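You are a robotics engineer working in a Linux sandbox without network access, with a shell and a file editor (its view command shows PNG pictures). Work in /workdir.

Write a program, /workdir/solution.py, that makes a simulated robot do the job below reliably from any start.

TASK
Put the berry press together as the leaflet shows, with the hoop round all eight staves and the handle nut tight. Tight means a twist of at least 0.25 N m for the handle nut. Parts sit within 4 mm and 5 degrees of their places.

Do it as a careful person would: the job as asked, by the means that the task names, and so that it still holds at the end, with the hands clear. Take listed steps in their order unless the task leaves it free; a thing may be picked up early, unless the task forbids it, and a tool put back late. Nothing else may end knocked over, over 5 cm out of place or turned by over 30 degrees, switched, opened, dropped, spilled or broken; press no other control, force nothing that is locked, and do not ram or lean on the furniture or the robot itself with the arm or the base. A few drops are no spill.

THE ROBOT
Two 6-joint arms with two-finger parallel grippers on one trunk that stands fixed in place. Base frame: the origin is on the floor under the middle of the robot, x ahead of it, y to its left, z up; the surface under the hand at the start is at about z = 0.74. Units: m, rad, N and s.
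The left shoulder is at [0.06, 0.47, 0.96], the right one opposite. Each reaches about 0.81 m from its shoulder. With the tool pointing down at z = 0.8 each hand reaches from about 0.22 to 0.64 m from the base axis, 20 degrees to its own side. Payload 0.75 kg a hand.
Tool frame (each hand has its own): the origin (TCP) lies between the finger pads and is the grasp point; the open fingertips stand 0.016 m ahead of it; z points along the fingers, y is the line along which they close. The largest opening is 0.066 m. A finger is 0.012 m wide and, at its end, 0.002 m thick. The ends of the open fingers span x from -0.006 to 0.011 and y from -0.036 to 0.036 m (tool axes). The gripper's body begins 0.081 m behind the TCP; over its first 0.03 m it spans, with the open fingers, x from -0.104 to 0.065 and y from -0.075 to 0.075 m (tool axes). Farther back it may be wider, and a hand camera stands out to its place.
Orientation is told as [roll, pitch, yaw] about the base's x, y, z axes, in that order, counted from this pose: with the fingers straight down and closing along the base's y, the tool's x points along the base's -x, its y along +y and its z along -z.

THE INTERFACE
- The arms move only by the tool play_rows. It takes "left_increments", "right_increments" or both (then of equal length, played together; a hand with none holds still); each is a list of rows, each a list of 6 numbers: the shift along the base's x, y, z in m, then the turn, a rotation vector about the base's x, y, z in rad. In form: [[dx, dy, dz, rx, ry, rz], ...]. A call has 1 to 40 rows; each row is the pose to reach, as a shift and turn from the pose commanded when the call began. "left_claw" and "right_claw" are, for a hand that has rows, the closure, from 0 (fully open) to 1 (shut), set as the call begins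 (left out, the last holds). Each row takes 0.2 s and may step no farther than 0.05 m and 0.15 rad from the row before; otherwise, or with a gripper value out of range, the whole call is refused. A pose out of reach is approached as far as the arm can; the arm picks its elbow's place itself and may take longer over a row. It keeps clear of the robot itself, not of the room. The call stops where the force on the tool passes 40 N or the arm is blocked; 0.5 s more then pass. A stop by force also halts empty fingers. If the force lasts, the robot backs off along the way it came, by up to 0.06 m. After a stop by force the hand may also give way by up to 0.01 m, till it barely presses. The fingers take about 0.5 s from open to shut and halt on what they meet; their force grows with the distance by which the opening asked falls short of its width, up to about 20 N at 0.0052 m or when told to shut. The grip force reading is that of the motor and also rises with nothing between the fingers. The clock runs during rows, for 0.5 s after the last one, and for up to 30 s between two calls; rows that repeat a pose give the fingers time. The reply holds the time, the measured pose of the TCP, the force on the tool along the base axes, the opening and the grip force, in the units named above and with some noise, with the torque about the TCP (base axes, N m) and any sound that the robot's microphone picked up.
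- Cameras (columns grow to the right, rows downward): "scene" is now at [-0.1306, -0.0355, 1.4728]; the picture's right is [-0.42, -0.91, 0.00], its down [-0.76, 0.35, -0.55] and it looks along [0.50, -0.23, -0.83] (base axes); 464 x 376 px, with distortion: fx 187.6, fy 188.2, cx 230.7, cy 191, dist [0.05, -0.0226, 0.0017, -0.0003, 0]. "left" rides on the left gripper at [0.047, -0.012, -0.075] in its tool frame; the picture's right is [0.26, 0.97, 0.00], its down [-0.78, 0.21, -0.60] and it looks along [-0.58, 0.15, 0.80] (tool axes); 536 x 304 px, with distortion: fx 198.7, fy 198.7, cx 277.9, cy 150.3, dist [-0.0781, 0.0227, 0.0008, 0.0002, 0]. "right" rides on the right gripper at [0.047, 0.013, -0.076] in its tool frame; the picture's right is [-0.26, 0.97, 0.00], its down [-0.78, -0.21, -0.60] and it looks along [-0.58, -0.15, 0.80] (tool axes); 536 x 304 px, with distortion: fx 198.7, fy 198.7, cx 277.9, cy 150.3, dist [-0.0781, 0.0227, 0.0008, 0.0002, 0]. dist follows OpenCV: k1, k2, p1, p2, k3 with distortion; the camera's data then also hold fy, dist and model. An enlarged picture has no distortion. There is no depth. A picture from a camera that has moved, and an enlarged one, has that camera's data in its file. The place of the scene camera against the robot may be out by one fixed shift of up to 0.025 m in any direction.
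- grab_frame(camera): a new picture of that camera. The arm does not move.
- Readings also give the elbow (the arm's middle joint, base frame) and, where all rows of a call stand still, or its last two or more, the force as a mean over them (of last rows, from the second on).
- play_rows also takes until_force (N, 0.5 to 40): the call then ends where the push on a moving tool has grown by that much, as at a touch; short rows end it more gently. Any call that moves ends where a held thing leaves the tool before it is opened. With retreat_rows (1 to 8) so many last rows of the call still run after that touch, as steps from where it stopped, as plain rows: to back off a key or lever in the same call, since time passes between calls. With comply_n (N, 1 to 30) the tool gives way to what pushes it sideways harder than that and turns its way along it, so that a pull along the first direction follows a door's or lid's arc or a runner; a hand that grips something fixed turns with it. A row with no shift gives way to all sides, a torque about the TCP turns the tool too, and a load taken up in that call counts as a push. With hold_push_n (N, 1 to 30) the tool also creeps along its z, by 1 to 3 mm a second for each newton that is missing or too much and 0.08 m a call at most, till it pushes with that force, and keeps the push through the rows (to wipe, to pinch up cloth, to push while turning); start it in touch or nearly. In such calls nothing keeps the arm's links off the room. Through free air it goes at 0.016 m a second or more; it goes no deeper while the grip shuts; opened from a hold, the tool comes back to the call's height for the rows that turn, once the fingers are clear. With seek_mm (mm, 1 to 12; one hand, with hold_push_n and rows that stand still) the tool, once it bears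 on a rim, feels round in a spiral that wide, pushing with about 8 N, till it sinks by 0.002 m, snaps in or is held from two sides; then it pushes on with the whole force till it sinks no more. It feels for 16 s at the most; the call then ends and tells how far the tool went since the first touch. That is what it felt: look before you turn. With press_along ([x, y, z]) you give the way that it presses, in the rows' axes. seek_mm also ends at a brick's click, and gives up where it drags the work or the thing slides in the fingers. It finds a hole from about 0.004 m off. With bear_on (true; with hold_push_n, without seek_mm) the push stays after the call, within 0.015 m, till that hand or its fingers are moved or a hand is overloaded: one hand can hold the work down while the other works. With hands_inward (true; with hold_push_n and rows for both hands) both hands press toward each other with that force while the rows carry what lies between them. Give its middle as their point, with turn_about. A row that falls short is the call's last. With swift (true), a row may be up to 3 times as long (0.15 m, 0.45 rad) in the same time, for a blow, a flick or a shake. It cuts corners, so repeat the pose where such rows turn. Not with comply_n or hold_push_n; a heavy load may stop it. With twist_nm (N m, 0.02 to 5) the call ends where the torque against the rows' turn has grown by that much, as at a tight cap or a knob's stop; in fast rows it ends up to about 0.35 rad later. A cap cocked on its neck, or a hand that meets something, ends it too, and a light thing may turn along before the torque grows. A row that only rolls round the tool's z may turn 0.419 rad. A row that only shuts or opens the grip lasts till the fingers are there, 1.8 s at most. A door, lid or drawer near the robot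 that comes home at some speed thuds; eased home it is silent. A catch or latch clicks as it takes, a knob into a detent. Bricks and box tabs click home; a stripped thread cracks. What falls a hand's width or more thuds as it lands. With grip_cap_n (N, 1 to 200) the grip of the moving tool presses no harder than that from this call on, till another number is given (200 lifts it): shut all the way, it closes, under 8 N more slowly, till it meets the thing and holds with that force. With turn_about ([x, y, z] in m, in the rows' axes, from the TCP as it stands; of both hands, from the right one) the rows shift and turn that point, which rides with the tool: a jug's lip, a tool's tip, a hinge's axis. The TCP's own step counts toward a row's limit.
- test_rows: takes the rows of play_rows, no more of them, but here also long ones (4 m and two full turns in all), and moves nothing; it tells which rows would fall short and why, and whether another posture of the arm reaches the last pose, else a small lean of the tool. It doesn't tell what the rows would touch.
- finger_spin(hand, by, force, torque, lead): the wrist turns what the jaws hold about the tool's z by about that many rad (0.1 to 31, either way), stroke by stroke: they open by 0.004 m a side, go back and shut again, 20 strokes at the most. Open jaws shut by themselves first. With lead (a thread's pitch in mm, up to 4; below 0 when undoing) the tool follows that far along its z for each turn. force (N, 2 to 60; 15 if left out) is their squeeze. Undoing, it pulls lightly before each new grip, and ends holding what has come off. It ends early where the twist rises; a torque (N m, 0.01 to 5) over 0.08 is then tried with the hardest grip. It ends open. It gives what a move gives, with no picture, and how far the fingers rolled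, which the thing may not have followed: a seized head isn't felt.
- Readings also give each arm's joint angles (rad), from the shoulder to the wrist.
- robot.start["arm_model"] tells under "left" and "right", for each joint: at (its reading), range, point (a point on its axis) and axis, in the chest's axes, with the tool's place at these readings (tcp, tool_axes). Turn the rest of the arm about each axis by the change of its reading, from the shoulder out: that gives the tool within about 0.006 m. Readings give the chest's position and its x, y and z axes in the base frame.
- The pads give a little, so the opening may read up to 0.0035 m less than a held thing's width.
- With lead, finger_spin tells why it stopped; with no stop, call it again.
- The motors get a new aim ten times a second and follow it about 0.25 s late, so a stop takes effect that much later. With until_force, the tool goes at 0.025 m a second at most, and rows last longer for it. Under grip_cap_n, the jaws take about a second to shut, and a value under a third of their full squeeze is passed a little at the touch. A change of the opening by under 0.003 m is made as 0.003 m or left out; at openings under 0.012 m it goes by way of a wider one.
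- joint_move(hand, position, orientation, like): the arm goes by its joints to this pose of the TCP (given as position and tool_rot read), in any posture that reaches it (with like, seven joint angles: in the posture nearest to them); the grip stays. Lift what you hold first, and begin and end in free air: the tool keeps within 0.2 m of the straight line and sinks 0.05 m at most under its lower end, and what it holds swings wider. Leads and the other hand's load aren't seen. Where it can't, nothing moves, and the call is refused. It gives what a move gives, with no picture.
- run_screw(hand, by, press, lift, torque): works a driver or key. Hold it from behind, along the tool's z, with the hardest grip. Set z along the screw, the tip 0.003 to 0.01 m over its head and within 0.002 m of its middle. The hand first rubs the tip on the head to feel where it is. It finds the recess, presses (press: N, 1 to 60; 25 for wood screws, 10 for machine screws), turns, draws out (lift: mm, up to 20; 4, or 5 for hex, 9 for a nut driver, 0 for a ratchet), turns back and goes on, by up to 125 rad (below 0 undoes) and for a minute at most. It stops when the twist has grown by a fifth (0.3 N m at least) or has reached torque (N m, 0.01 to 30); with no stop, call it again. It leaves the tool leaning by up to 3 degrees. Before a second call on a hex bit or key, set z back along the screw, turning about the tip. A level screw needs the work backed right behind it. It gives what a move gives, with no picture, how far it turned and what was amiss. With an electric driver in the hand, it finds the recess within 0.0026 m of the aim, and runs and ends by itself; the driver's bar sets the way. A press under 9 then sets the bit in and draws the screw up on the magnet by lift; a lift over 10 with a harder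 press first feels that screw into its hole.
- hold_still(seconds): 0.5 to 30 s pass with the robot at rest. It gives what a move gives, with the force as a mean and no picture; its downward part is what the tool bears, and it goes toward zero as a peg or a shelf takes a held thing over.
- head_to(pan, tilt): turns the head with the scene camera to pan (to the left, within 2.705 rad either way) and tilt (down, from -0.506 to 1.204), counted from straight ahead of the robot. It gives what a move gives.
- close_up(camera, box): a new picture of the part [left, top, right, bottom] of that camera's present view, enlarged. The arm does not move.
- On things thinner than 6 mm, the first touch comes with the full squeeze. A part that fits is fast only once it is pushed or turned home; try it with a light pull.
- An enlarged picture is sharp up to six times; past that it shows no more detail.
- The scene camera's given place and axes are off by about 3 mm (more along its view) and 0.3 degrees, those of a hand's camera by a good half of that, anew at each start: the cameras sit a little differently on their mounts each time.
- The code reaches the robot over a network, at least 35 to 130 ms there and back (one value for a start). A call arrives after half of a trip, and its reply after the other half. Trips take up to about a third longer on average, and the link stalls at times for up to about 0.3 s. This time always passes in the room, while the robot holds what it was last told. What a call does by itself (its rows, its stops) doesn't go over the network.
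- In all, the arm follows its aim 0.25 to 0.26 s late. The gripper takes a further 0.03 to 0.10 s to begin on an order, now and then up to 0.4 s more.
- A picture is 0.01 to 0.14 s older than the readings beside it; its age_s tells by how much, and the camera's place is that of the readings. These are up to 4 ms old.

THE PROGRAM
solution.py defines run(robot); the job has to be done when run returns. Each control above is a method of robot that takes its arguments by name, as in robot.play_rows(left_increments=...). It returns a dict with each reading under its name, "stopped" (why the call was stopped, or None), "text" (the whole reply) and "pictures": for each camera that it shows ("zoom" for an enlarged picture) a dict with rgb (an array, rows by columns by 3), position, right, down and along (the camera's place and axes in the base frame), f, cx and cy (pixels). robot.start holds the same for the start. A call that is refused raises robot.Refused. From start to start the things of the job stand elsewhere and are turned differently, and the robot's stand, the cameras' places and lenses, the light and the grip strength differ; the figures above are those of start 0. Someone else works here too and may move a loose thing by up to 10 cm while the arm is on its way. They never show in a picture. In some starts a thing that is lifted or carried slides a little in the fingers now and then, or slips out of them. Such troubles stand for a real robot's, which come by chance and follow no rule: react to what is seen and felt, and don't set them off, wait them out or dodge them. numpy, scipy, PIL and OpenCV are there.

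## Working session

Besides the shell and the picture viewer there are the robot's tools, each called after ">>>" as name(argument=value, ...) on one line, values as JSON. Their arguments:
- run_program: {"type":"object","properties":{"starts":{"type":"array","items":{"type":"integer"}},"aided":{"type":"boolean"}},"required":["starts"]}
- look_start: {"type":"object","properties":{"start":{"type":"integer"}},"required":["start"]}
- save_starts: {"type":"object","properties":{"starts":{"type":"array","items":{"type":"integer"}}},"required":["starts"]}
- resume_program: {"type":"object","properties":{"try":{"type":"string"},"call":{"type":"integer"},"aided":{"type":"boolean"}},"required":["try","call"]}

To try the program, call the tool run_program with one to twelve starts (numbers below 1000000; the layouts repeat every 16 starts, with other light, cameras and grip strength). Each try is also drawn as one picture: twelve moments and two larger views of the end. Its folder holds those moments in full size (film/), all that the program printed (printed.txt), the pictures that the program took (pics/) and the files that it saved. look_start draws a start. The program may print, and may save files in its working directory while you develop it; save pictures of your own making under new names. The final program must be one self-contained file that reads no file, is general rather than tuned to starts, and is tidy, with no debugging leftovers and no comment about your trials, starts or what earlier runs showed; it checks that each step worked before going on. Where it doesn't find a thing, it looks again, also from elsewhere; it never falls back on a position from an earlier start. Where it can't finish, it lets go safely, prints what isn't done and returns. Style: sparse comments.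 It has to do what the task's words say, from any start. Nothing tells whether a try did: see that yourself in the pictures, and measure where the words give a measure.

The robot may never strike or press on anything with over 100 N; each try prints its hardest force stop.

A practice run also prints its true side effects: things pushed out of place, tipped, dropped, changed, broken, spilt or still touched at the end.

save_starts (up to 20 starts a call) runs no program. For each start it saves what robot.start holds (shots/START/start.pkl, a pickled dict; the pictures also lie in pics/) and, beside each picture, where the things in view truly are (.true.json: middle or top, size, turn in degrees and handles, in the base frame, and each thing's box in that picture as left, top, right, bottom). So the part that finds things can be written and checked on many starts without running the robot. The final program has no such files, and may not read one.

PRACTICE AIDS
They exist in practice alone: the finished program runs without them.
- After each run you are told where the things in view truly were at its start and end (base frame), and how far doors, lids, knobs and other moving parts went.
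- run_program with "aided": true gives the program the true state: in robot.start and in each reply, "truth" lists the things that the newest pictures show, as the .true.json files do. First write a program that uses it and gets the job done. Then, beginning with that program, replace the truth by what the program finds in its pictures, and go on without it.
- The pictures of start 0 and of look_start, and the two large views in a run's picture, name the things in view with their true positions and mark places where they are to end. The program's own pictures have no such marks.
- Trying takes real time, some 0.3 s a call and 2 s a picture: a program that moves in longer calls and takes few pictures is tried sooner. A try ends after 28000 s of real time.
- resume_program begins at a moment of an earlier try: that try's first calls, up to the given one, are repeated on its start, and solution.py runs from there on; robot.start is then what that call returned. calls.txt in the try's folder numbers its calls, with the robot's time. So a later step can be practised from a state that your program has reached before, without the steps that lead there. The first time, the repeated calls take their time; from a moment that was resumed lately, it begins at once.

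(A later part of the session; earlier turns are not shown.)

```bash
cd /workdir && cat src/c_find.py src/d_arm.py src/e_plan.py
```

```text
ZONE = np.array([[0.18, -0.98], [0.84, 0.6]])
ON_TABLE = prior([8, 8, 1.5], [0.3, 0.3, 15])


def in_zone(points):
    return ((points[..., :2] > ZONE[0]) & (points[..., :2] < ZONE[1])).all(-1)


def mosaic(pictures):
    """Joins enlarged pictures from one place into a single one: rgb, focal length, centre."""
    f = max(p["f"] for p in pictures)
    frames = np.array([(np.array([[0, 0], p["rgb"].shape[1::-1]]) - [p["cx"], p["cy"]]) * f / p["f"] for p in pictures])
    centre = -frames[:, 0].min(0)
    rgb = np.zeros((*(frames[:, 1].max(0) + centre).astype(int)[::-1], 3), np.uint8)
    for p, frame in zip(pictures, frames):
        move = np.c_[np.eye(2) * f / p["f"], frame[0] + centre]
        tile = cv2.warpAffine(np.ascontiguousarray(p["rgb"]), move, rgb.shape[1::-1], flags=cv2.INTER_CUBIC)
        shown = cv2.erode(tile.max(2), np.ones((7, 7))) > 0
        both = shown & (rgb[..., 1] > 30)
        gain = np.median(rgb[both, 1] / (tile[both, 1] + 0.1)) if both.any() else 1
        rgb[shown] = (tile[shown] * gain).clip(0, 255)
    return rgb, f, centre


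def blobs(view, found, least, height=0.02):
    """Pixel lists of the patches that are at least so large (m2), largest first."""
    n, labels, stats, middles = cv2.connectedComponentsWithStats(found.astype(np.uint8))
    spots = view.on_plane(middles, TABLE + height)
    area = stats[:, 4] / view.scale(spots) ** 2
    order = [k for k in np.argsort(-area) if k and area[k] > least and in_zone(spots[k])]
    return [cv2.findNonZero((labels == k).astype(np.uint8)).reshape(-1, 2) for k in order]


def laid(kind, T, rest):
    """The thing resting on the table that comes nearest to a pose."""
    R = T[:3, :3] @ kind.rests[rest][0][:3, :3].T
    middle = apply(T, kind.shape.centre)[0]
    return Thing(kind, pose(np.r_[middle[:2], TABLE], rot(Z * np.arctan2(R[1, 0] - R[0, 1], R[0, 0] + R[1, 1]))) @ kind.rests[rest][0], rest)


def settle(view, thing, others, reaches=(3, 2, 1.3, 0.8), belief=ON_TABLE):
    """Refits a thing that rests on the table and scores how well the picture bears it out."""
    fit = Fit([view], [thing], belief, reaches, others=others)
    T = fit.motion @ thing.T
    new = Thing(thing.kind, T, thing.rest)
    points, out, outline, _ = thing.kind.shape.edges(apply(inv(T), view.eye)[0])
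    inside = apply(T, (points - out * 2.2 * MM)[outline])
    shown = view.unhidden(apply(T, points[outline]), others + view.blockers)
    if shown.sum() >= 8:
        new.score = fit.support * view.at(view.colour(thing.kind.colour), view.project(inside[shown])).mean() ** 0.5
    new.shown = shown.mean()
    flat = laid(thing.kind, T, thing.rest)
    new.T, new.rise = flat.T, (new.centre - flat.centre)[2]
    return new


def guesses(view, kind, pixels, unknown):
    """Resting poses of a kind that would cover a patch of its colour."""
    colour = view.colour(kind.colour)
    inner, outer = np.where(unknown, 0.6, colour), np.where(unknown, 0.3, colour)
    hull = np.zeros(colour.shape, np.uint8)
    cv2.fillConvexPoly(hull, cv2.convexHull(pixels), 1)
    cell = 3 * MM if kind.shape.radius < 0.1 else 5 * MM
    pixels = cv2.findNonZero(hull).reshape(-1, 2)
    pixels = pixels[::max(1, len(pixels) // 20000)]
    for index, (rest, period) in enumerate(kind.rests):
        spots = view.on_plane(pixels, TABLE + apply(rest, kind.shape.centre)[0, 2])[:, :2]
        spots = np.unique(np.rint(spots[in_zone(spots)] / cell) @ [1, 1j])
        if not 0 < len(spots) < 20000:
            continue
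        spots = np.c_[spots.real * cell, spots.imag * cell, np.full(len(spots), TABLE)]
        middle, ranked = spots.mean(0), []
        for yaw in np.arange(0, period or 0.1, (7.5 if kind.shape.radius > 0.08 else 15) * DEG):
            T = spin(Z, yaw) @ rest
            points, out, outline, _ = kind.shape.edges(apply(inv(T), view.eye - middle)[0])
            pick = np.flatnonzero(outline)[::max(1, outline.sum() // 36)]
            points, out = apply(T, points[pick]), out[pick] @ T[:3, :3].T

            def cover(image, where, depth, stride=1):
                return view.at(image, view.project(where[:, None] + (points - out * depth * MM)[::stride]), 0.45).mean(1)

            near = spots[np.argsort(-cover(inner, spots, 3, 4) + 0.4 * cover(outer, spots, -4, 4))[:40]]
            score = (cover(inner, near, 1.5) + cover(inner, near, 4.5)) / 2 - 0.5 * cover(outer, near, -2.5)
            ranked.append(Thing(kind, pose(near[score.argmax()]) @ T, index, score.max()))
        ranked.sort(key=lambda t: -t.score)
        chosen = []
        for t in ranked:
            if len(chosen) < 3 and t.score > max(0.45, ranked[0].score - 0.12):
                if all(norm(offset(t.T, c.T) * [1, 1, 1, 0.03, 0.03, 0.03]) > 0.013 for c in chosen):
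                    chosen.append(t)
        yield from chosen


def overlap(a, b):
    if norm(a.centre - b.centre) > a.kind.shape.radius + b.kind.shape.radius:
        return False
    depth = -min(b.distance(apply(a.T, a.kind.shape.points)).min(), a.distance(apply(b.T, b.kind.shape.points)).min())
    return depth > (12 if RACK in (a.kind, b.kind) else 4) * MM


def discover(view, kinds, known):
    """Explains the coloured patches that the known things leave over; later finds may account for hidden halves."""
    found = []
    for name in ("wood", "walnut", "red", "brass", "green", "iron", "wood", "walnut"):
        spent = np.zeros(view.size[::-1], bool)
        solid = cv2.morphologyEx((view.colour(name) > 0.5).astype(np.uint8), cv2.MORPH_OPEN, np.ones((3, 3))) > 0
        for _ in range(24 * any(k.colour == name for k in kinds)):
            others = known + found
            unknown = view.mask(others + view.blockers, 2) > 0
            patches = blobs(view, solid & ~unknown & ~spent, 2.2e-4)
            if not patches:
                break
            fresh = solid & ~unknown
            best, merit = None, 0
            for kind in (k for k in kinds if k.colour == name):
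                for guess in guesses(view, kind, patches[0], unknown):
                    thing = settle(view, guess, others)
                    if thing.score > max(0.45, merit - 0.25) and thing.shown > 0.25 and not any(overlap(thing, o) for o in others):
                        mask = view.mask([thing]) > 0
                        new = (mask & fresh).sum() / max(1, mask.sum())
                        worth = thing.score + 0.25 * new - 0.1 * (thing.T[2, 2] < -0.5)
                        if new > 0.2 and worth > merit:
                            best, merit = thing, worth
            if best:
                found.append(best)
            else:
                spent[patches[0][:, 1], patches[0][:, 0]] = True
    return [settle(view, t, [o for o in known + found if o is not t], (2, 1.3, 0.8)) for t in found]


def press_at(T):
    return [Thing(BASE, T), Thing(SCREW, T)]


def find_base(view):
    """The base's pose as this view has it, height and tilt included."""
    for pixels in blobs(view, cv2.morphologyEx((view.colour("red") > 0.5).astype(np.uint8), cv2.MORPH_OPEN, np.ones((3, 3))), 8e-3, 0.05):
        spots = view.on_plane(cv2.convexHull(pixels).reshape(-1, 2), TABLE + 0.043)[:, :2]
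        moments = cv2.moments((spots / MM).astype(np.float32))
        tries = []
        for yaw in np.arange(0, 360, 20) * DEG:
            T = pose([moments["m10"] / moments["m00"] * MM, moments["m01"] / moments["m00"] * MM, TABLE], rot(Z * yaw))
            fit = Fit([view], press_at(T), prior([20, 20, 10], [0.3, 0.3, 15]), (9, 6, 4, 2.5, 1.5, 1, 0.7))
            tries.append((fit.seen * (fit.support - 0.3), fit.support, fit.motion @ T))
        _, support, T = max(tries, key=lambda t: t[0])
        if support > 0.4:
            return T


def find_leaflet(view, base):
    """The space that the leaflet's stand may take up: all that its white hides of the table."""
    grid = np.mgrid[0.3:0.86:0.004, base[1, 3] - 0.5:base[1, 3] + 0.45:0.004].transpose(1, 2, 0)
    white = view.at(view.colour("white") * (view.mask(press_at(base), 3) == 0), view.project(np.dstack([grid, np.full(grid.shape[:2], TABLE)])))
    white = ndimage.binary_opening(ndimage.binary_closing(white > 0.5, np.ones((3, 3))), np.ones((3, 3)))
    labels, n = ndimage.label(white)
    sizes = np.bincount(labels.ravel())[1:]
    if n and sizes.max() > 150:
        flat = grid[labels == sizes.argmax() + 1]
        flat = flat[ConvexHull(flat).vertices] / MM
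        prism = np.vstack([np.c_[flat, np.full(len(flat), z)] for z in (0, 300)])
        return Thing(Kind("leaflet", Shape([prism], step=0.05)), pose(Z * TABLE))


# ---------------------------------------------------------------- the arms

LOW = np.array([-2.2, -1.7, 0.55, -2.6, 0.3, -2.95])
HIGH = np.array([2.2, 1.18, 2.7, 2.6, 2.13, 2.95])
EASE = np.array([0.3, 0.15, 0.5, 1.2, 0.25, 0.4])
PLAY = np.array([5.5, 10.5, 8, 3, 2, 5]) * 1e-3  # how far friction lets each joint trail its aim
DOWN = np.diag([-1.0, 1, -1])
TIP = np.array([3.5, 0, 16]) * MM
DECK_EDGE = np.array([0.174, 0, 0.834])
HAND_CORE = np.array([(0, 0, -190), (0, 0, -145), (0, 42, -95), (0, -42, -95), (28, 0, -90), (-75, 0, -120), (0, 28, -40), (0, -28, -40), (0, 0, 4)]) * MM

GRIPPER = Kind("gripper", Shape([box(29, 79, -115, -77), slab(25, 72, -33, 33, -109, -66), slab(-114, -25, -30, 30, -154, -92),
                                 box(39, 44, -239, -111)], step=0.1))
FOREARM = Kind("forearm", Shape([drum(40, -40, 320)], step=0.1))


def skin(shape, step):
    """Points spread over a shape's surface."""
    points = []
    for corners in shape.pieces:
        for triangle in corners[ConvexHull(corners).simplices]:
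            n = int(2 * norm(triangle - np.roll(triangle, 1, 0)).max() / step) + 1
            points.append(np.array([(i, j, n - i - j) for i in range(n + 1) for j in range(n + 1 - i)]) @ triangle / n)
    points = np.vstack([shape.corners] + points)
    return points[np.unique(np.rint(points / step), axis=0, return_index=True)[1]]


FINGER_SKIN, GRIPPER_SKIN, FOREARM_SKIN = (skin(k.shape, s * MM) for k, s in ((FINGERS[0], 5), (GRIPPER, 13), (FOREARM, 20)))


def hand_points(gap):
    finger = FINGER_SKIN + Y * gap / 2
    return np.vstack([finger, finger * [1, -1, 1], GRIPPER_SKIN])


class Arm:
    """An arm's geometry as its motors read it, and the errors of that reading."""

    def __init__(self, name):
        self.name = name
        self.shoulder = np.array([0.06, 0.47 if name == "left" else -0.47, 0.96])
        self.shift, self.bias = np.zeros(3), np.zeros(6)
        self.park = self.inverse(pose(self.shoulder * [0, 1.06, 0] + [0.29, 0, 1.15], DOWN))

    def links(self, q):
        forearm = pose(self.shoulder) @ spin(Z, q[..., 0]) @ spin(Y, q[..., 1]) @ pose([0.06, 0, 0.3]) @ spin(Y, q[..., 2])
        return forearm, forearm @ pose(Z * 0.3) @ spin(Z, q[..., 3]) @ spin(Y, q[..., 4]) @ spin(Z, q[..., 5]) @ pose(Z * 0.2)

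    def forward(self, q):
        return self.links(q)[1]

    def inverse(self, T):
        x, y, z = np.moveaxis(T[..., :3, 3] - 0.2 * T[..., :3, 2] - self.shoulder, -1, 0)
        pan, out, upper = np.arctan2(y, x), np.hypot(x, y), np.hypot(0.06, 0.3)
        reach = np.hypot(out, z)
        lean = np.arctan2(out, z) - np.arccos(((upper ** 2 + reach ** 2 - 0.09) / (2 * upper * reach)).clip(-1, 1))
        lift, fore = lean - np.arctan2(0.06, 0.3), np.arctan2(out - upper * np.sin(lean), z - upper * np.cos(lean))
        M = (spin(Y, -fore) @ spin(Z, -pan) @ T)[..., :3, :3]
        return np.stack([pan, lift, wrap(fore - lift), np.arctan2(M[..., 1, 2], M[..., 0, 2]), np.arccos(M[..., 2, 2].clip(-1, 1)),
                         np.arctan2(M[..., 2, 1], -M[..., 2, 0])], -1)

    def strain(self, q, leeway=0.0):
        """How awkward postures are; infinite out of reach or too near the robot's own deck."""
        out = 0.06 * np.cos(q[..., 1]) + 0.3 * (np.sin(q[..., 1]) + np.sin(q[..., 1] + q[..., 2]))
        room = np.concatenate([np.minimum(q - LOW, HIGH - q) / EASE, (out[..., None] - 0.16) / 0.08, np.ones_like(q[..., :1])], -1)
        able = (room > -leeway).all(-1)
        over = (apply(self.forward(q[able]), HAND_CORE) - DECK_EDGE)[..., ::2]
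        room[able, -1:] = (norm(over.clip(0)).min(-1, keepdims=True) - 0.048) / 0.018
        return np.where((room > -leeway).all(-1), 3 * ((1 - room).clip(0) ** 2).sum(-1), np.inf)

    def tool_at(self, q):
        return pose(self.shift) @ self.forward(q + self.bias)

    def joints(self, T):
        return self.inverse(pose(-self.shift) @ T) - self.bias

    def body(self, q, carried):
        """Points on the forearm and the given ones, which ride on the tool."""
        forearm, tool = (pose(self.shift) @ T for T in self.links(q + self.bias))
        return np.concatenate([apply(forearm, FOREARM_SKIN), apply(tool, carried)], -2)


class Terrain:
    """The table as a height map, grown by a series of margins (mm)."""

    CORNER = np.array([0.05, -1.05, TABLE])
    MARGINS = np.array([0, 1, 2, 3, 5, 7, 10, 14, 20, 28])

    def __init__(self, things):
        height = np.full((900, 1800), -99, np.int16)
        pieces = [(apply(t.T, p) - self.CORNER) / MM for t in things for p in t.kind.shape.pieces]
        for piece in sorted(pieces, key=lambda p: p[:, 2].max()):
            cv2.fillConvexPoly(height, cv2.convexHull(np.rint(piece[:, 1::-1]).astype(np.int32)), round(piece[:, 2].max()))
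        levels = []
        for margin in range(self.MARGINS[-1] + 1):
            if margin in self.MARGINS:
                levels.append(height)
            height = cv2.dilate(height, cv2.getStructuringElement(cv2.MORPH_RECT if margin % 2 else cv2.MORPH_CROSS, (3, 3)))
        self.levels = np.stack(levels, -1)

    def clearance(self, points):
        """For each set of points, its distance (mm) from the things; none if it touches the table."""
        p = ((points - self.CORNER) / MM).reshape(-1, 3)
        i, j = np.rint(p[:, :2]).astype(int).clip(0, [899, 1799]).T
        near = p[:, 2] < self.levels[i, j, -1] + self.MARGINS[-1]
        clear = np.where(p[:, 2] < 1, 0.0, self.MARGINS[-1])
        above = p[near, 2:] - self.levels[i[near], j[near]]
        clear[near] = np.minimum(clear[near], np.maximum(above, np.r_[0, self.MARGINS[:-1]]).min(1))
        return clear.reshape(points.shape[:-1]).min(-1)


def route(arm, start, goal, carried, terrain):
    """Postures, one for each row, that lead over the things and slow down near them."""

    def lookouts(q):
        T = arm.tool_at(q)
        inward = unit((arm.shoulder - T[:3, 3]) * [1, 1, 0])
        found = arm.joints(pose([Z * up + inward * back for up in (0.03, 0.07, 0.11, 0.16) for back in (0, up / 2)]) @ T)
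        return [q] + list(found[np.isfinite(arm.strain(found)) & (np.abs(found - q).max(1) < 1.2)])

    def leg(a, b):
        key = a.tobytes() + b.tobytes()
        if key not in legs:
            qs = np.linspace(a, b, int(np.abs((b - a) * [0.6, 0.6, 0.5, 0.25, 0.25, 0.12]).sum() / 0.025) + 2)
            T, points = arm.tool_at(qs), arm.body(qs, carried)
            clear, low = terrain.clearance(points), points[..., 2].min(1) - TABLE
            clear = np.minimum(clear[1:], clear[:-1])
            step = offset(T[1:], T[:-1])
            rows = np.maximum(norm(step[:, :3]) / 0.04, norm(step[:, 3:]) / 0.125) * (1 + 3 * ramp(clear, 26, 4))
            risk = 12 * ramp(clear, 10, 0) ** 2 * rows + 500 * norm(step[:, :2]) * ramp(low[1:], 0.125, 0.07)
            blocked = (clear < 1) & (norm(T[1:, :3, 3] - first) > 0.04)
            legs[key] = qs[1:], rows, (rows + risk).sum() + (np.inf if blocked.any() else 0)
        return legs[key]

    legs, first, best, least = {}, arm.tool_at(start)[:3, 3], None, np.inf
    ends = sorted(((leg(start, a)[2] + leg(b, goal)[2], i, j, a, b) for i, a in enumerate(lookouts(start))
                   for j, b in enumerate(lookouts(goal))), key=lambda end: end[:3])
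    for middle in ([], [arm.park]):
        for cost, _, _, a, b in ends:
            stops = [a, *middle, b]
            if cost + np.abs(np.diff(stops, axis=0)).max(1).sum() * 7 < least:
                cost += sum(leg(p, q)[2] for p, q in itertools.pairwise(stops))
                if cost < least:
                    best, least = [start, *stops, goal], cost
    if best is None:
        raise Trouble("no free way for the arm")
    parts = [leg(p, q) for p, q in itertools.pairwise(best)]
    qs, clock = np.vstack([start] + [p[0] for p in parts]), np.r_[0, np.cumsum(np.concatenate([p[1] for p in parts]))]
    ticks = np.linspace(0, clock[-1], int(clock[-1]) + 2)[1:]
    return np.array([np.interp(ticks, clock, joint) for joint in qs.T]).T


# ---------------------------------------------------------------- grasps and plans

class Grasp:
    """The tool's pose on a part: jaws close along an axis, the fingertips at a point (mm), the tool leaning to one side."""

    def __init__(self, width, axis, tip, side, lean, flip, cost=0.0):
        z = -np.cos(lean * DEG) * Z - np.sin(lean * DEG) * side
        R = np.array([np.cross(axis * flip, z), axis * flip, z]).T
        self.T, self.width = pose(np.array(tip) * MM - R @ TIP, R), width * MM
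        self.cost = cost + (min(lean, 60) / 40) ** 2
        self.wide, self.loose = min(0.066, self.width + 16 * MM), min(0.066, self.width + 8 * MM)

    def closed_on(self, T):
        """Where a part that stood at T, in the tool's frame, lies once the jaws have centred and squared it."""
        pads = T @ self.T
        return pose(pads[:3, 3] * [1, 0, 1], rot(np.cross(pads[:3, 1], Y)) @ pads[:3, :3]) @ inv(self.T)


def grasps_on_top(width, axis, low, leans, beyond=0.0, cost=0.0):
    """Grasps from above whose lowest fingertip corner lies at a given height."""
    side = np.cross(Z, axis)
    return [Grasp(width, axis, -side * beyond * np.sin(lean * DEG) + Z * (low + 5.5 * np.sin(lean * DEG)), side, lean, flip, cost)
            for lean in leans for flip in (1, -1)[:1 + (lean > 0)]]


def grasps_from_side(width, axis, height, beyond, leans, cost):
    """Grasps that also take the part when it lies."""
    side = np.cross(Z, axis)
    return [Grasp(width, axis, -side * (beyond - 5.5 * np.cos(lean * DEG)) + Z * height, side, lean, flip, cost)
            for lean in leans for flip in (1, -1)]


def grasps_at_lug(leans):
    return [Grasp(12, Y, (83, 0, 3.5 + 5.5 * np.sin(abs(lean) * DEG)), X * np.sign(lean), abs(lean), flip) for lean in leans for flip in (1, -1)]


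ROUND, HALF = np.arange(24) * 15 * DEG, np.array([0, np.pi])
LEANS = (0, 12, 24, 34, 44, 54)
GRASPS = {
    STAVE: grasps_on_top(6, X, 84, LEANS, 7) + grasps_on_top(33, Y, 85, LEANS, 0, 0.7)
    + grasps_from_side(37, Y, 68, 3.5, (50, 62, 76, 90), 1.5) + grasps_from_side(12, X, 68, 10, (50, 62, 76, 90), 1.5),
    SLEEVE: grasps_on_top(34, Y, 52, LEANS) + grasps_from_side(34, Y, 48, 9, (50, 62, 76, 90), 1.5),
    DISC: grasps_on_top(44, Y, 15, LEANS),
    SPACER: grasps_on_top(54, Y, 4, LEANS),
    HEAD: grasps_on_top(36, Y, 10.5, LEANS) + grasps_on_top(56, Y, 2.5, LEANS, 0, 0.5),
    RING: grasps_on_top(32, Y, 2, LEANS),
    HOOP: grasps_at_lug((-30, -15, 0, 15, 30, 45)),
    NUT: grasps_on_top(35, Y, 7, LEANS),
}
SYMMETRY = {STAVE: HALF, HOOP: HALF, NUT: HALF}
BACK = np.array([0, 0.015, 0.035, 0.06])
REGRASP = 8.0


class Site:
    """A pose of a part: on the table in one of its ways of resting, or on the press, where it slides in from a mouth."""

    def __init__(self, T, rest=None, thing=None, mouth=0.0, entry=0.03, cost=0.0):
        self.T, self.rest, self.thing, self.mouth, self.entry, self.cost = T, rest, thing, mouth, entry, cost


class Move:
    def __init__(self, arm, grasp, source, turn_in, target, turn_out):
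        self.arm, self.grasp, self.source, self.target = arm, grasp, source, target
        self.turn_in, self.turn_out = turn_in, turn_out


def backed(T, distance):
    return T @ pose(np.multiply.outer(-np.asarray(distance), Z))


def reach_cost(arm, T, entry, leeway=0.0):
    """The cost of working at tool poses, as far as the joints go."""
    q = arm.joints(np.array([T, backed(T, BACK[-1]), pose(np.multiply.outer(entry, Z)) @ T]))
    return np.where(np.abs(q - q[0]).max((0, -1)) < 1.1 + leeway, arm.strain(q, leeway).max(0), np.inf)


def room_cost(arm, T, opening, terrain, least=2):
    """The same, as far as the things round about go."""
    clear = terrain.clearance(arm.body(arm.joints(backed(T[..., None, :, :], BACK)), hand_points(opening))).min(-1)
    return np.where(clear < least, np.inf, 5 * ramp(clear, 12, 2) ** 2)


def plan(arms, kind, sources, targets, spots, things):
    """The cheapest chain of moves from a source to a target, by way of at most two spots on the table."""
    sites, choices = sources + targets + spots, list(itertools.product(arms, GRASPS[kind]))
    turns = spin(Z, SYMMETRY.get(kind, ROUND))
    places, entries = np.array([s.T for s in sites])[:, None] @ turns, np.array([[s.entry] for s in sites])
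    costs = np.stack([reach_cost(arm, places @ grasp.T, entries) + grasp.cost / 2 for arm, grasp in choices], 1)
    costs += np.array([s.cost for s in sites])[:, None, None]
    lowest = np.array([apply(places[:, 0] @ grasp.T, hand_points(grasp.wide)[::7])[..., 2].min(1) for _, grasp in choices]).T
    costs[lowest < TABLE] = np.inf
    least, checked, terrains = costs.min(2), set(), {}
    a, b = len(sources), len(sources) + len(targets)
    while True:
        onward, trail, chains = least[a:b].min(0), [], []
        for _ in range(3 if spots else 1):
            total = least[:a] + onward
            site, choice = np.unravel_index(total.argmin(), total.shape)
            chain = [(site, choice)]
            for spot_for, choice_at in trail[::-1]:
                site = spot_for[choice]
                chain += [(b + site, choice), (b + site, choice := choice_at[site])]
            chains.append((total.min(), chain + [(a + least[a:b, choice].argmin(), choice)]))
            if spots:
                leaving = least[b:] + onward
                through = least[b:] + leaving.min(1)[:, None] + REGRASP
                trail.append((through.argmin(0), leaving.argmin(1)))
                onward = through.min(0)
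        total, chain = min(chains, key=lambda c: c[0])
        if not np.isfinite(total):
            return total, None
        if checked.issuperset(chain):
            (start, choice), (end, _) = chain[:2]
            return total, Move(*choices[choice], sites[start], turns[costs[start, choice].argmin()], sites[end], turns[costs[end, choice].argmin()])
        for site, choice in set(chain) - checked:
            (arm, grasp), thing = choices[choice], sites[site].thing
            if thing not in terrains:
                terrains[thing] = Terrain([t for t in things if t is not thing])
            able = np.isfinite(costs[site, choice])
            opening = grasp.loose if a <= site < b else grasp.wide
            costs[site, choice, able] += room_cost(arm, places[site, able] @ grasp.T, opening, terrains[thing])
            least[site, choice] = costs[site, choice].min()
            checked.add((site, choice))


def free_spots(kind, rests, things, area, arms):
    """Poses on the table, within the area where things are known to stand, with room round them."""
    terrain, edges = Terrain(things), ConvexHull(area).equations
    grid = np.mgrid[0.2:0.66:0.03, -0.7:0.45:0.03, TABLE:TABLE + 1:2].reshape(3, -1).T
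    grid = grid[(grid[:, :2] @ edges[:, :2].T + edges[:, 2]).max(1) < -0.015]
    grid = grid[np.argsort(np.max([norm(grid - arm.shoulder) for arm in arms], axis=0))]
    spots = []
    for index in rests:
        rest, period = kind.rests[index]
        shape = apply(rest, kind.shape.points) + Z * 2 * MM
        yaws = np.arange(0, period or 0.1, 20 * DEG)
        poses = pose(grid)[:, None] @ spin(Z, yaws)
        clear = np.array([terrain.clearance(apply(T, shape)) for T in poses])
        for k in np.flatnonzero(clear.max(1) >= 20)[:36]:
            spots += [Site(T @ rest, index, cost=ramp(c, 28, 14)) for T, c in zip(poses[k], clear[k]) if c >= 14]
    return spots
```

```bash
cd /workdir && cat src/f_hand.py src/g_job.py
```

```text
# ---------------------------------------------------------------- the hands and their cameras

def camera_pose(picture):
    axes = np.array([picture[k] for k in ("right", "down", "along")]).T
    return pose(picture["position"], Rotation.from_matrix(axes).as_matrix())


def pixels_of(lens, T, points):
    local = apply(inv(T), points)
    return local[:, :2] / local[:, 2:].clip(0.01) * lens["f"] + [lens["cx"], lens["cy"]]


def close_up(robot, camera, pixels, margin):
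    size = np.array(robot.start["pictures"][camera]["rgb"].shape[1::-1])
    low, high = (pixels.min(0) - margin).clip(0, size), (pixels.max(0) + margin).clip(0, size)
    half = size / 2 * np.clip(((high - low) / size).max(), 1 / 6, 1)
    middle = ((low + high) / 2).clip(half, size - half)
    return robot.close_up(camera=camera, box=np.r_[middle - half, middle + half].clip(0).tolist())["pictures"]["zoom"]


def corners_of(things):
    return np.vstack([apply(t.T, t.kind.shape.corners) for t in things])


class Hand(Arm):
    def __init__(self, robot, name):
        super().__init__(name)
        self.robot, self.lens = robot, robot.start["pictures"][name]
        self.slack, self.tint, self.held = np.zeros(6), None, None
        self.read(robot.start)
        self.given_mount = self.mount = inv(self.forward(self.q)) @ camera_pose(self.lens)

    def read(self, reply):
        turn = Rotation.from_euler("xyz", reply[self.name + "_tool_rot"]).as_matrix()
        self.q = self.inverse(pose(reply[self.name + "_position"], turn @ DOWN))
        self.gap, self.reply = reply[self.name + "_finger_gap"], reply

    @property
    def tool(self):
        return self.tool_at(self.q)

    @property
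    def load(self):
        return Thing(self.held.kind, self.tool @ self.held.T)

    @property
    def fingers(self):
        return [Thing(kind, self.tool @ pose(Y * side * self.gap / 2)) for kind, side in zip(FINGERS, (1, -1))]

    @property
    def limbs(self):
        return self.fingers + [Thing(GRIPPER, self.tool), Thing(FOREARM, pose(self.shift) @ self.links(self.q + self.bias)[0])]

    def play(self, path, opening=None, **options):
        """Follows postures, one a row, aiming past them by the joints' play; tells why it stopped, if it did."""
        start, slack, aims = self.q, self.slack, [self.q + self.slack]
        for before, goal in itertools.pairwise([start, *path]):
            slack = slack + np.clip(3 * (goal - before), np.minimum(0, -0.9 * PLAY - slack), np.maximum(0, 0.9 * PLAY - slack))
            for n in itertools.count(2):
                T = self.forward(between := np.linspace(aims[-1], goal + slack, n))
                if (norm(offset(T[1:], T[:-1]).reshape(-1, 2, 3)) < [0.048, 0.145]).all():
                    break
            aims += list(between[1:])
        if len(aims) > 41 or np.min(path, axis=0)[2] < 0.33:
            raise Trouble(f"the {self.name} arm cannot reach there")
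        if opening is not None:
            options[self.name + "_claw"] = float(np.clip(1 - opening / 0.066, 0, 1))
        rows = offset(self.forward(np.array(aims[1:])), self.forward(aims[0]))
        self.read(self.robot.play_rows(**{self.name + "_increments": rows.tolist()}, **options))
        moved = self.q - start
        if np.abs(path[-1] - start).max() > 0.06:
            self.slack = slack
        else:
            self.slack = np.clip(aims[-1] - self.q, -1.3 * PLAY, 1.3 * PLAY)
            self.slack += 0.6 * ramp(np.abs(moved), 0.0015, 0.006) * (np.sign(moved) * PLAY - self.slack)
        if self.reply["stopped"]:
            self.slack = np.zeros(6)
        return self.reply["stopped"]

    def follow(self, path, opening=None):
        path = np.vstack([path, path[-1:]])
        for part in np.array_split(path, len(path) // 28 + 1):
            if self.play(part, opening):
                raise Trouble(f"the {self.name} arm was stopped on its way: {self.reply['stopped']}")
            if norm(offset(self.tool, self.tool_at(part[-1]))[:3]) > 0.04:
                raise Trouble(f"the {self.name} arm fell short")

    def slide(self, T, speed=0.05, **options):
        """Moves the tool in a straight line."""
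        step = offset(T, self.tool)
        n = min(30, int(max(norm(step[:3]) / speed / 0.2, norm(step[3:]) / 0.1)) + 1)
        return self.play(self.joints(nudged(self.tool, np.outer(np.arange(1, n + 1) / n, step))), **options)

    def miss(self, T, point):
        return (apply(self.tool, point) - apply(T, point))[0]

    def servo(self, T, point=TIP, within=(0.7, 0.7, 1.0), **options):
        """Corrects the tool until a point that rides with it lies within so many mm of its place."""
        for _ in range(5):
            if norm(self.miss(T, point) / within) < MM and norm(offset(self.tool, T)[3:]) < 0.9 * DEG:
                return
            if self.play([self.joints(T)], **options):
                return

    def feel(self, T, point, force, speed=0.025):
        """Goes toward a pose until it is there or is held back twice running; tells how far the point still has to go."""
        way, held = unit(-self.miss(T, point)), 0
        left = -self.miss(T, point) @ way
        while held < 2:
            stopped = self.slide(T, speed, until_force=force)
            before, left = left, -self.miss(T, point) @ way
            if left < 2 * MM or not stopped and left < 4 * MM:
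                break
            held = held + 1 if before - left < 1.5 * MM else 0
        return left

    def grip(self, opening):
        self.play([self.q] * 3, opening)

    def look(self, points, margin=14):
        picture = close_up(self.robot, self.name, pixels_of(self.lens, self.tool @ self.mount, points), margin)
        self.q = self.inverse(camera_pose(picture) @ inv(self.given_mount))
        view = View(picture["rgb"], self.tool @ self.mount, picture["f"], (picture["cx"], picture["cy"]), self.fingers, self.tint)
        self.tint = view.tint if self.tint is None else self.tint
        return view


class Head:
    """The scene camera, turned to the table."""

    def __init__(self, robot):
        robot.head_to(pan=-0.2, tilt=0.92)
        self.robot, self.lens = robot, robot.grab_frame(camera="scene")["pictures"]["scene"]
        self.correction, self.tint = np.eye(4), None

    def overview(self, blockers):
        grid = np.mgrid[ZONE[0, 0]:ZONE[1, 0]:20j, ZONE[0, 1]:ZONE[1, 1]:40j, TABLE:TABLE + 0.06:2j].reshape(3, -1).T
        pixels = pixels_of(self.lens, camera_pose(self.lens), grid)
        tile = np.array(self.lens["rgb"].shape[1::-1]) / 5.9
        cells, counts = np.unique((pixels - pixels.min(0)) // tile, axis=0, return_counts=True)
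        boxes = [pixels] + [pixels.min(0) + tile * [cell, cell + 1] for cell in cells[counts > 12]]
        pictures = [close_up(self.robot, "scene", corners, 4) for corners in boxes]
        rgb, f, centre = mosaic(pictures)
        view = View(rgb, self.correction @ camera_pose(pictures[0]), f, centre, blockers)
        self.tint = view.tint
        return view

    def look(self, points, blockers, margin=6):
        picture = close_up(self.robot, "scene", pixels_of(self.lens, self.correction @ camera_pose(self.lens), points), margin)
        return View(picture["rgb"], self.correction @ camera_pose(picture), picture["f"], (picture["cx"], picture["cy"]), blockers, self.tint)


class Calibration:
    """Finds the arms' joint errors, the cameras' mounts and the scene's shift from sightings of the base."""

    SPREAD = np.r_[np.array([20, 20, 8]) * MM, 0.5 * DEG, np.tile(np.r_[[2.5 * DEG] * 6, [1.5 * MM] * 3, [0.2 * DEG] * 3], 2)]

    def __init__(self, hands, base):
        self.hands, self.surveyed, self.x = hands, base, np.zeros(len(self.SPREAD))
        self.sightings = {hand: [] for hand in hands}

    def add(self, hand, view, fit, base):
        noise = inv(fit.info + prior(50, 10)) + inv(prior(0.4, 0.12, view.T, fit.pivot))
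        middle = inv(base) @ pose(fit.pivot)
        self.sightings[hand].append((hand.q, inv(view.T) @ fit.motion @ pose(fit.pivot), middle, np.linalg.cholesky(inv(noise)).T))
        self.x = least_squares(self.misfit, self.x, loss="soft_l1", f_scale=2.5, max_nfev=12).x
        self.misfit(self.x)

    def misfit(self, x):
        errors = x * self.SPREAD
        self.base, misfits = self.surveyed @ spin(Z, errors[3]), [x]
        for hand, own in zip(self.hands, errors[4:].reshape(2, 12)):
            hand.shift, hand.bias, hand.mount = errors[:3], own[:6], nudged(hand.given_mount, own[6:])
            if self.sightings[hand]:
                q, seen, middle, weight = map(np.array, zip(*self.sightings[hand]))
                misfits.append((weight @ offset(hand.tool_at(q) @ hand.mount @ seen, self.base @ middle)[..., None]).ravel())
        return np.concatenate(misfits)


def sight_base(view, base, others):
    """Fits the base in a view whose own pose may be far out; gives the fit and the pose it started from."""
    red = cv2.morphologyEx((view.colour("red") > 0.5).astype(np.uint8), cv2.MORPH_CLOSE, np.ones((5, 5)))
    labels = cv2.connectedComponents(red)[1]
    if not labels.any():
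        return None, base
    patch = ndimage.binary_fill_holes(labels == np.bincount(labels[labels > 0]).argmax())
    tries, random = [], np.random.default_rng(0)
    for k in range(12):
        T = base @ pose(R=rot(random.normal(0, [2.5, 2.5, 4]) * DEG * (k > 0)))
        for _ in range(3 * (k != 1)):
            shown = view.mask([Thing(BASE, T)]) > view.mask(view.blockers + others)
            if shown.any():
                middle = T[:3, 3] + Z * 0.04
                pixel = view.project(middle) + (np.argwhere(patch).mean(0) - np.argwhere(shown).mean(0))[::-1]
                depth = view.f / view.scale(middle) * np.clip(shown.sum() / patch.sum(), 0.8, 1.25) ** 0.5
                T = pose(apply(view.T, np.r_[(pixel - view.centre) / view.f, 1] * depth)[0] - middle) @ T
        for reaches in ((7, 5, 3.5, 2.5, 1.5), (3, 2, 1.3, 0.8)):
            start, fit = T, Fit([view], press_at(T), prior(10, 4), reaches, others=others)
            T = fit.motion @ T
        tries.append((fit, start))
        if fit.support > 0.8:
            break
    return max(tries, key=lambda t: t[0].support)


def lookouts(hand, target, distances, terrain, floor):
    """Postures from which a hand's camera has a point in clear view."""
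    random = np.random.default_rng(0)
    n, to = 1500, target - hand.shoulder
    R = (spin(Z, np.arctan2(to[1], to[0]) + random.uniform(-1.2, 1.2, n)) @ spin(Y, random.uniform(-1.2, 0.2, n))
         @ pose(R=DOWN) @ spin(Z, random.uniform(-2.5, 2.5, n)))
    ahead = hand.mount[:3, 3] + np.outer(random.uniform(*distances, n), unit(np.array([-0.3, -5 * hand.mount[1, 3], 1])))
    q = hand.joints(pose(target) @ R @ pose(-ahead))
    q = q[hand.strain(q) < 1.5]
    points = hand.body(q, hand_points(0.066)[::3])
    roomy = np.min([terrain.clearance(points + shift * 0.03) for shift in (X, Y, -Y)], axis=0) >= 20
    return q[roomy & (points[..., 2].min(1) > floor)]


# ---------------------------------------------------------------- the job

FLOOR, POCKET_TOP, SHOULDER, SCREW_TOP = 36, 57.8, 80, 211
STACK = [(SLEEVE, 70), (DISC, 28), (SPACER, 18), (SPACER, 18), (HEAD, 16), (RING, 8)]
ROUND_SEARCH = [(0, 0), (0, 0), (3, 0), (-3, 0), (0, 3), (0, -3), (4, 4), (-4, 4), (-4, -4), (4, -4)]
SEARCH = {STAVE: [(0, 0), (0, 2), (0, -2), (2, 0), (-2, 0), (0, 4), (0, -4), (2, 2), (-2, -2), (2, -2), (-2, 2), (0, 0)]}


def leaflet_steps(base):
    """The leaflet's steps, each a kind and its seats."""

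    def seat(z, mouth, top, yaw=0, out=0):
        return Site(base @ spin(Z, yaw * DEG) @ pose(np.array([out, 0, z]) * MM), mouth=(mouth - z) * MM, entry=(top + 20 - z) * MM)

    levels = FLOOR + np.cumsum([0] + [height for _, height in STACK])
    stack = [(kind, [seat(z, SCREW_TOP, SCREW_TOP)]) for (kind, _), z in zip(STACK, levels)]
    staves = [(STAVE, [seat(FLOOR, POCKET_TOP, POCKET_TOP, yaw, 58) for yaw in yaws]) for yaws in ((90, 45, 0, 315), (135, 180, 225, 270))]
    hoop = (HOOP, [seat(FLOOR + SHOULDER, FLOOR + 100, SCREW_TOP, 90)])
    return stack[:1] + staves + [hoop] + stack[1:] + [(NUT, [seat(levels[-1], SCREW_TOP, SCREW_TOP)])]


class Job:
    def __init__(self, robot):
        self.robot, self.head = robot, Head(robot)
        self.hands = [Hand(robot, name) for name in ("left", "right")]
        self.press, self.fixed, self.loose, self.placed = [], [], [], []
        self.area = np.zeros((0, 2))

    @property
    def things(self):
        return self.press + self.fixed + self.placed + self.loose

    @property
    def limbs(self):
        return [limb for hand in self.hands for limb in hand.limbs]

    # ------------------------------------------------------------ moving

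    def travel(self, hand, goal, opening=None):
        for other in self.hands:
            if other is not hand:
                self.park(other)
        self.drive(hand, goal, opening)

    def drive(self, hand, goal, opening=None):
        carried = hand_points(max(hand.gap, opening or 0))
        if hand.held:
            carried = np.vstack([carried, apply(hand.held.T, hand.held.kind.shape.points[::2])])
        hand.follow(route(hand, hand.q, goal, carried, Terrain(self.things)), opening)

    def park(self, hand):
        if np.abs(hand.q - hand.park).max() > 0.1:
            self.drive(hand, hand.park)

    # ------------------------------------------------------------ looking

    def get_bearings(self):
        """Finds the base, the leaflet and the parts, then has each hand look at the base from all round."""
        for hand in self.hands:
            self.park(hand)
        for _ in range(3):
            view = self.head.overview(self.limbs)
            seen = find_base(view)
            if seen is not None:
                break
        else:
            raise Trouble("the press's base is not to be seen")
        base = pose(np.r_[seen[:2, 3], TABLE], rot(Z * heading(seen)))
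        self.head.correction = base @ inv(seen)
        view.T = self.head.correction @ view.T
        self.press = press_at(base)
        self.fixed = [thing for thing in [find_leaflet(view, base)] if thing]
        self.note(discover(view, (RACK, PEG) + PARTS, self.things))
        self.calibration = Calibration(self.hands, base)
        for hand in self.hands:
            self.calibrate(hand)
        self.press = press_at(self.calibration.base)

    def calibrate(self, hand):
        base = self.press[0]
        options = lookouts(hand, base.centre + Z * 0.03, (0.22, 0.45), Terrain(self.things), TABLE + 0.2)
        visited, good = [hand.q], 0
        while good < 7:
            if len(visited) > 14 or not len(options):
                raise Trouble(f"the {hand.name} hand cannot make out the base")
            apart = norm((options[:, None] - np.array(visited)) * [2, 2, 1.5, 1.2, 1.2, 0.7]).min(1)
            visited.append(options[(apart * np.exp(-0.08 * norm(options - hand.q))).argmax()])
            self.travel(hand, visited[-1])
            hand.grip(0.066)
            view = hand.look(corners_of(self.press), 20 if good else 60)
            fit, start = sight_base(view, base.T, self.loose if good > 2 else [])
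            if fit and fit.support > 0.68 and fit.seen > 200:
                self.calibration.add(hand, view, fit, start)
                good += 1

    def note(self, found):
        self.fixed += [t for t in found if t.kind not in PARTS]
        self.loose += [t for t in found if t.kind in PARTS]
        self.area = np.vstack([self.area, corners_of(self.loose + self.press)[:, :2]])

    def refit(self, view, thing, reaches):
        """Updates a loose thing from a view that bears it out; gives what the view shows."""
        seen = settle(view, thing, [t for t in self.things if t is not thing], reaches, prior([6, 6, 2], [0.5, 0.5, 10]))
        if seen.score > 0.55 and seen.shown > 0.3:
            thing.T, thing.rise = seen.T, seen.rise
        return seen

    def survey(self):
        for hand in self.hands:
            self.park(hand)
        view = self.head.overview(self.limbs)
        for thing in list(self.loose):
            seen = self.refit(view, thing, (3, 2, 1.3, 0.8))
            if seen.score < 0.55 and seen.shown > 0.4:
                self.loose.remove(thing)
        self.note(discover(view, PARTS, self.things))

    def check_load(self, hand):
        """Sees how the part lies in the fingers, allowing for a slip only where the picture demands it."""
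        if hand.gap < hand.grasp.width - 4.5 * MM:
            hand.held = None
            raise Trouble("the part slipped out of the fingers")
        view = hand.look(corners_of([hand.load]), 18)
        load, pads = hand.load, hand.tool @ pose(TIP / 2)

        def fitted(T, *stages):
            for reaches, shift, turn in stages:
                fit = Fit([view], [Thing(load.kind, T)], prior(shift, turn, pads, apply(T, load.kind.shape.centre)[0]), reaches)
                T = fit.motion @ T
            return fit.support, T

        support, T = fitted(load.T, ((2.5, 1.5, 1, 0.8), [1.2, 0.7, 1.2], [0.6, 0.5, 0.8]))
        for turn in (0, 8, -8, 18, -18, 30, -30):
            if support > (0.78 if turn else 0.88):
                break
            slipped = fitted(pads @ spin(Y, turn * DEG) @ inv(pads) @ load.T, ((6, 4, 2.5), [4, 1, 4], [1.5, 6, 2]), ((2, 1.3, 0.8), [3, 1, 3], [1, 3, 1.5]))
            if slipped[0] > support + 0.07:
                support, T = slipped
        hand.held.score = support
        if support < 0.45:
            raise Trouble("the part does not lie in the fingers as it should")
        hand.held.T = inv(hand.tool) @ T

    # ------------------------------------------------------------ picking and placing

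    def pick(self, move):
        hand, grasp, thing = move.arm, move.grasp, move.source.thing
        on_part = move.turn_in @ grasp.T
        self.travel(hand, hand.joints(backed(thing.T @ on_part, BACK[-1])), grasp.wide)
        hand.servo(backed(thing.T @ on_part, BACK[-1]), within=(3, 3, 3))
        view = hand.look(np.vstack([corners_of([thing]), thing.centre + circle(0.07, 0, 8)]))
        if self.refit(view, thing, (7, 5, 3, 2, 1.3, 0.8)).score < 0.55:
            self.loose.remove(thing)
            raise Trouble(f"the {thing.kind.name} is not where it was")
        for other in self.loose:
            if other is not thing and norm(other.centre - thing.centre) < 0.15:
                self.refit(view, other, (4, 2.5, 1.5, 1))
        terrain = Terrain([t for t in self.things if t is not thing])
        if not np.isfinite(room_cost(hand, thing.T @ on_part, grasp.wide, terrain)):
            raise Trouble(f"there is no room for the fingers at the {thing.kind.name}")
        near = backed(raised(thing.T, thing.rise) @ on_part, 0.025)
        hand.slide(near)
        hand.servo(near, within=(1.5, 1.5, 3))
        if self.refit(hand.look(corners_of([thing])), thing, (3, 2, 1.3, 0.8)).score < 0.3:
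            raise Trouble(f"the {thing.kind.name} has been moved")
        T = raised(thing.T, thing.rise)
        if hand.feel(T @ on_part, TIP, 8) > 4 * MM:
            raise Trouble(f"the fingers met something at the {thing.kind.name}")
        hand.servo(T @ on_part, within=(1, 1, 1.2))
        hand.grip(0)
        self.loose.remove(thing)
        if not -4.5 * MM < hand.gap - grasp.width < 3 * MM:
            raise Trouble(f"the fingers missed the {thing.kind.name}")
        hand.held, hand.grasp = Thing(thing.kind, grasp.closed_on(inv(hand.tool) @ T @ move.turn_in)), grasp
        hand.slide(raised(hand.tool, move.source.entry))
        self.check_load(hand)

    def lower(self, hand, aim, beyond, force=5):
        """Lowers the load until it bears on something; tells how far above its aim it is."""
        foot = hand.held.T[:3, 3]
        hand.feel(raised(aim, -beyond), foot, force)
        return hand.miss(aim, foot)[2]

    def let_go(self, hand):
        thing, hand.held = hand.load, None
        hand.grip(hand.grasp.loose)
        hand.slide(backed(hand.tool, BACK[-1]))
        return thing

    def best_turn(self, hand, site):
        """The cost of bringing the load, as it lies in the fingers, to a site, and the pose to give it there."""
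        places = site.T @ spin(Z, SYMMETRY.get(hand.held.kind, ROUND))
        tools = places @ inv(hand.held.T)
        costs = reach_cost(hand, tools, site.entry, 0.12)
        able = np.isfinite(costs)
        if able.any():
            costs[able] += room_cost(hand, tools[able], hand.grasp.loose, Terrain(self.things), 0.5)
        return costs.min(), places[costs.argmin()]

    def carry(self, hand, site):
        """Brings the load over a site; gives the pose it is to have there."""
        for _ in range(4):
            (cost, place), held = self.best_turn(hand, site), hand.held.T
            if not np.isfinite(cost):
                break
            self.travel(hand, hand.joints(raised(place @ inv(held), site.entry)))
            self.check_load(hand)
            if norm(offset(hand.held.T, held)[3:]) < 4 * DEG:
                return place
        raise Trouble(f"the {hand.held.kind.name} cannot be set down as it is held")

    def put_down(self, hand, site):
        aim = self.carry(hand, site) @ inv(hand.held.T)
        hand.slide(raised(aim, 0.009))
        hand.servo(raised(aim, 0.007), hand.held.T[:3, 3], (2, 2, 2))
        if self.lower(hand, aim, 0.008, 5) > 6 * MM:
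            raise Trouble("something is in the way on the table")
        thing = self.let_go(hand)
        self.loose.append(laid(thing.kind, thing.T, site.rest))

    def sight_press(self, hand):
        """The correction that takes the press to where this hand sees it."""
        view = hand.look(corners_of(self.press[:1]))
        others = self.placed + self.loose + ([hand.load] if hand.held else [])
        fit = Fit([view], self.press, prior(1.2, 0.3, view.T, self.press[0].centre), (3, 2, 1.3, 0.8), others=others)
        return fit.motion if fit.support > 0.5 and fit.seen > 40 else np.eye(4)

    def insert(self, hand, site):
        """Tries the load at the mouth of its seat, a little to one side each time it is held up, then lowers it home."""
        seat, kind = self.carry(hand, site), hand.held.kind
        for attempt, aside in enumerate(SEARCH.get(kind, ROUND_SEARCH)):
            hand.slide(raised(seat @ inv(hand.held.T), site.mouth + 0.008))
            if attempt % 4 == 0:
                local = self.sight_press(hand)
            self.check_load(hand)
            aim, foot = local @ seat @ pose(np.r_[aside, 0] * MM) @ inv(hand.held.T), hand.held.T[:3, 3]
            hand.servo(raised(aim, site.mouth + 0.0035), foot, (0.7, 0.7, 1.8))
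            if hand.feel(raised(aim, site.mouth - 0.013), foot, 6, 0.012) < 4.5 * MM:
                if self.lower(hand, local @ seat @ inv(hand.held.T), 0.005, 8) < 3.5 * MM:
                    break
        else:
            raise Trouble(f"the {kind.name} does not go in")
        self.let_go(hand)
        self.placed.append(Thing(kind, seat))

    def choose(self, kind, seats):
        sources = [Site(t.T, t.rest, t) for t in self.loose if t.kind is kind]
        if not sources:
            raise Trouble(f"no {kind.name} is to be seen")
        cost, move = plan(self.hands, kind, sources, seats, [], self.things)
        if cost > REGRASP + 3:
            spots = free_spots(kind, {0} | {s.rest for s in sources}, self.things, self.area, self.hands)
            cost, move = plan(self.hands, kind, sources, seats, spots, self.things)
        if move is None:
            raise Trouble(f"no {kind.name} is within reach")
        return move

    def fit_part(self, kind, seats):
        while True:
            move = self.choose(kind, seats)
            self.pick(move)
            if move.target in seats:
                self.insert(move.arm, move.target)
                return seats.remove(move.target)
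            self.put_down(move.arm, move.target)
```

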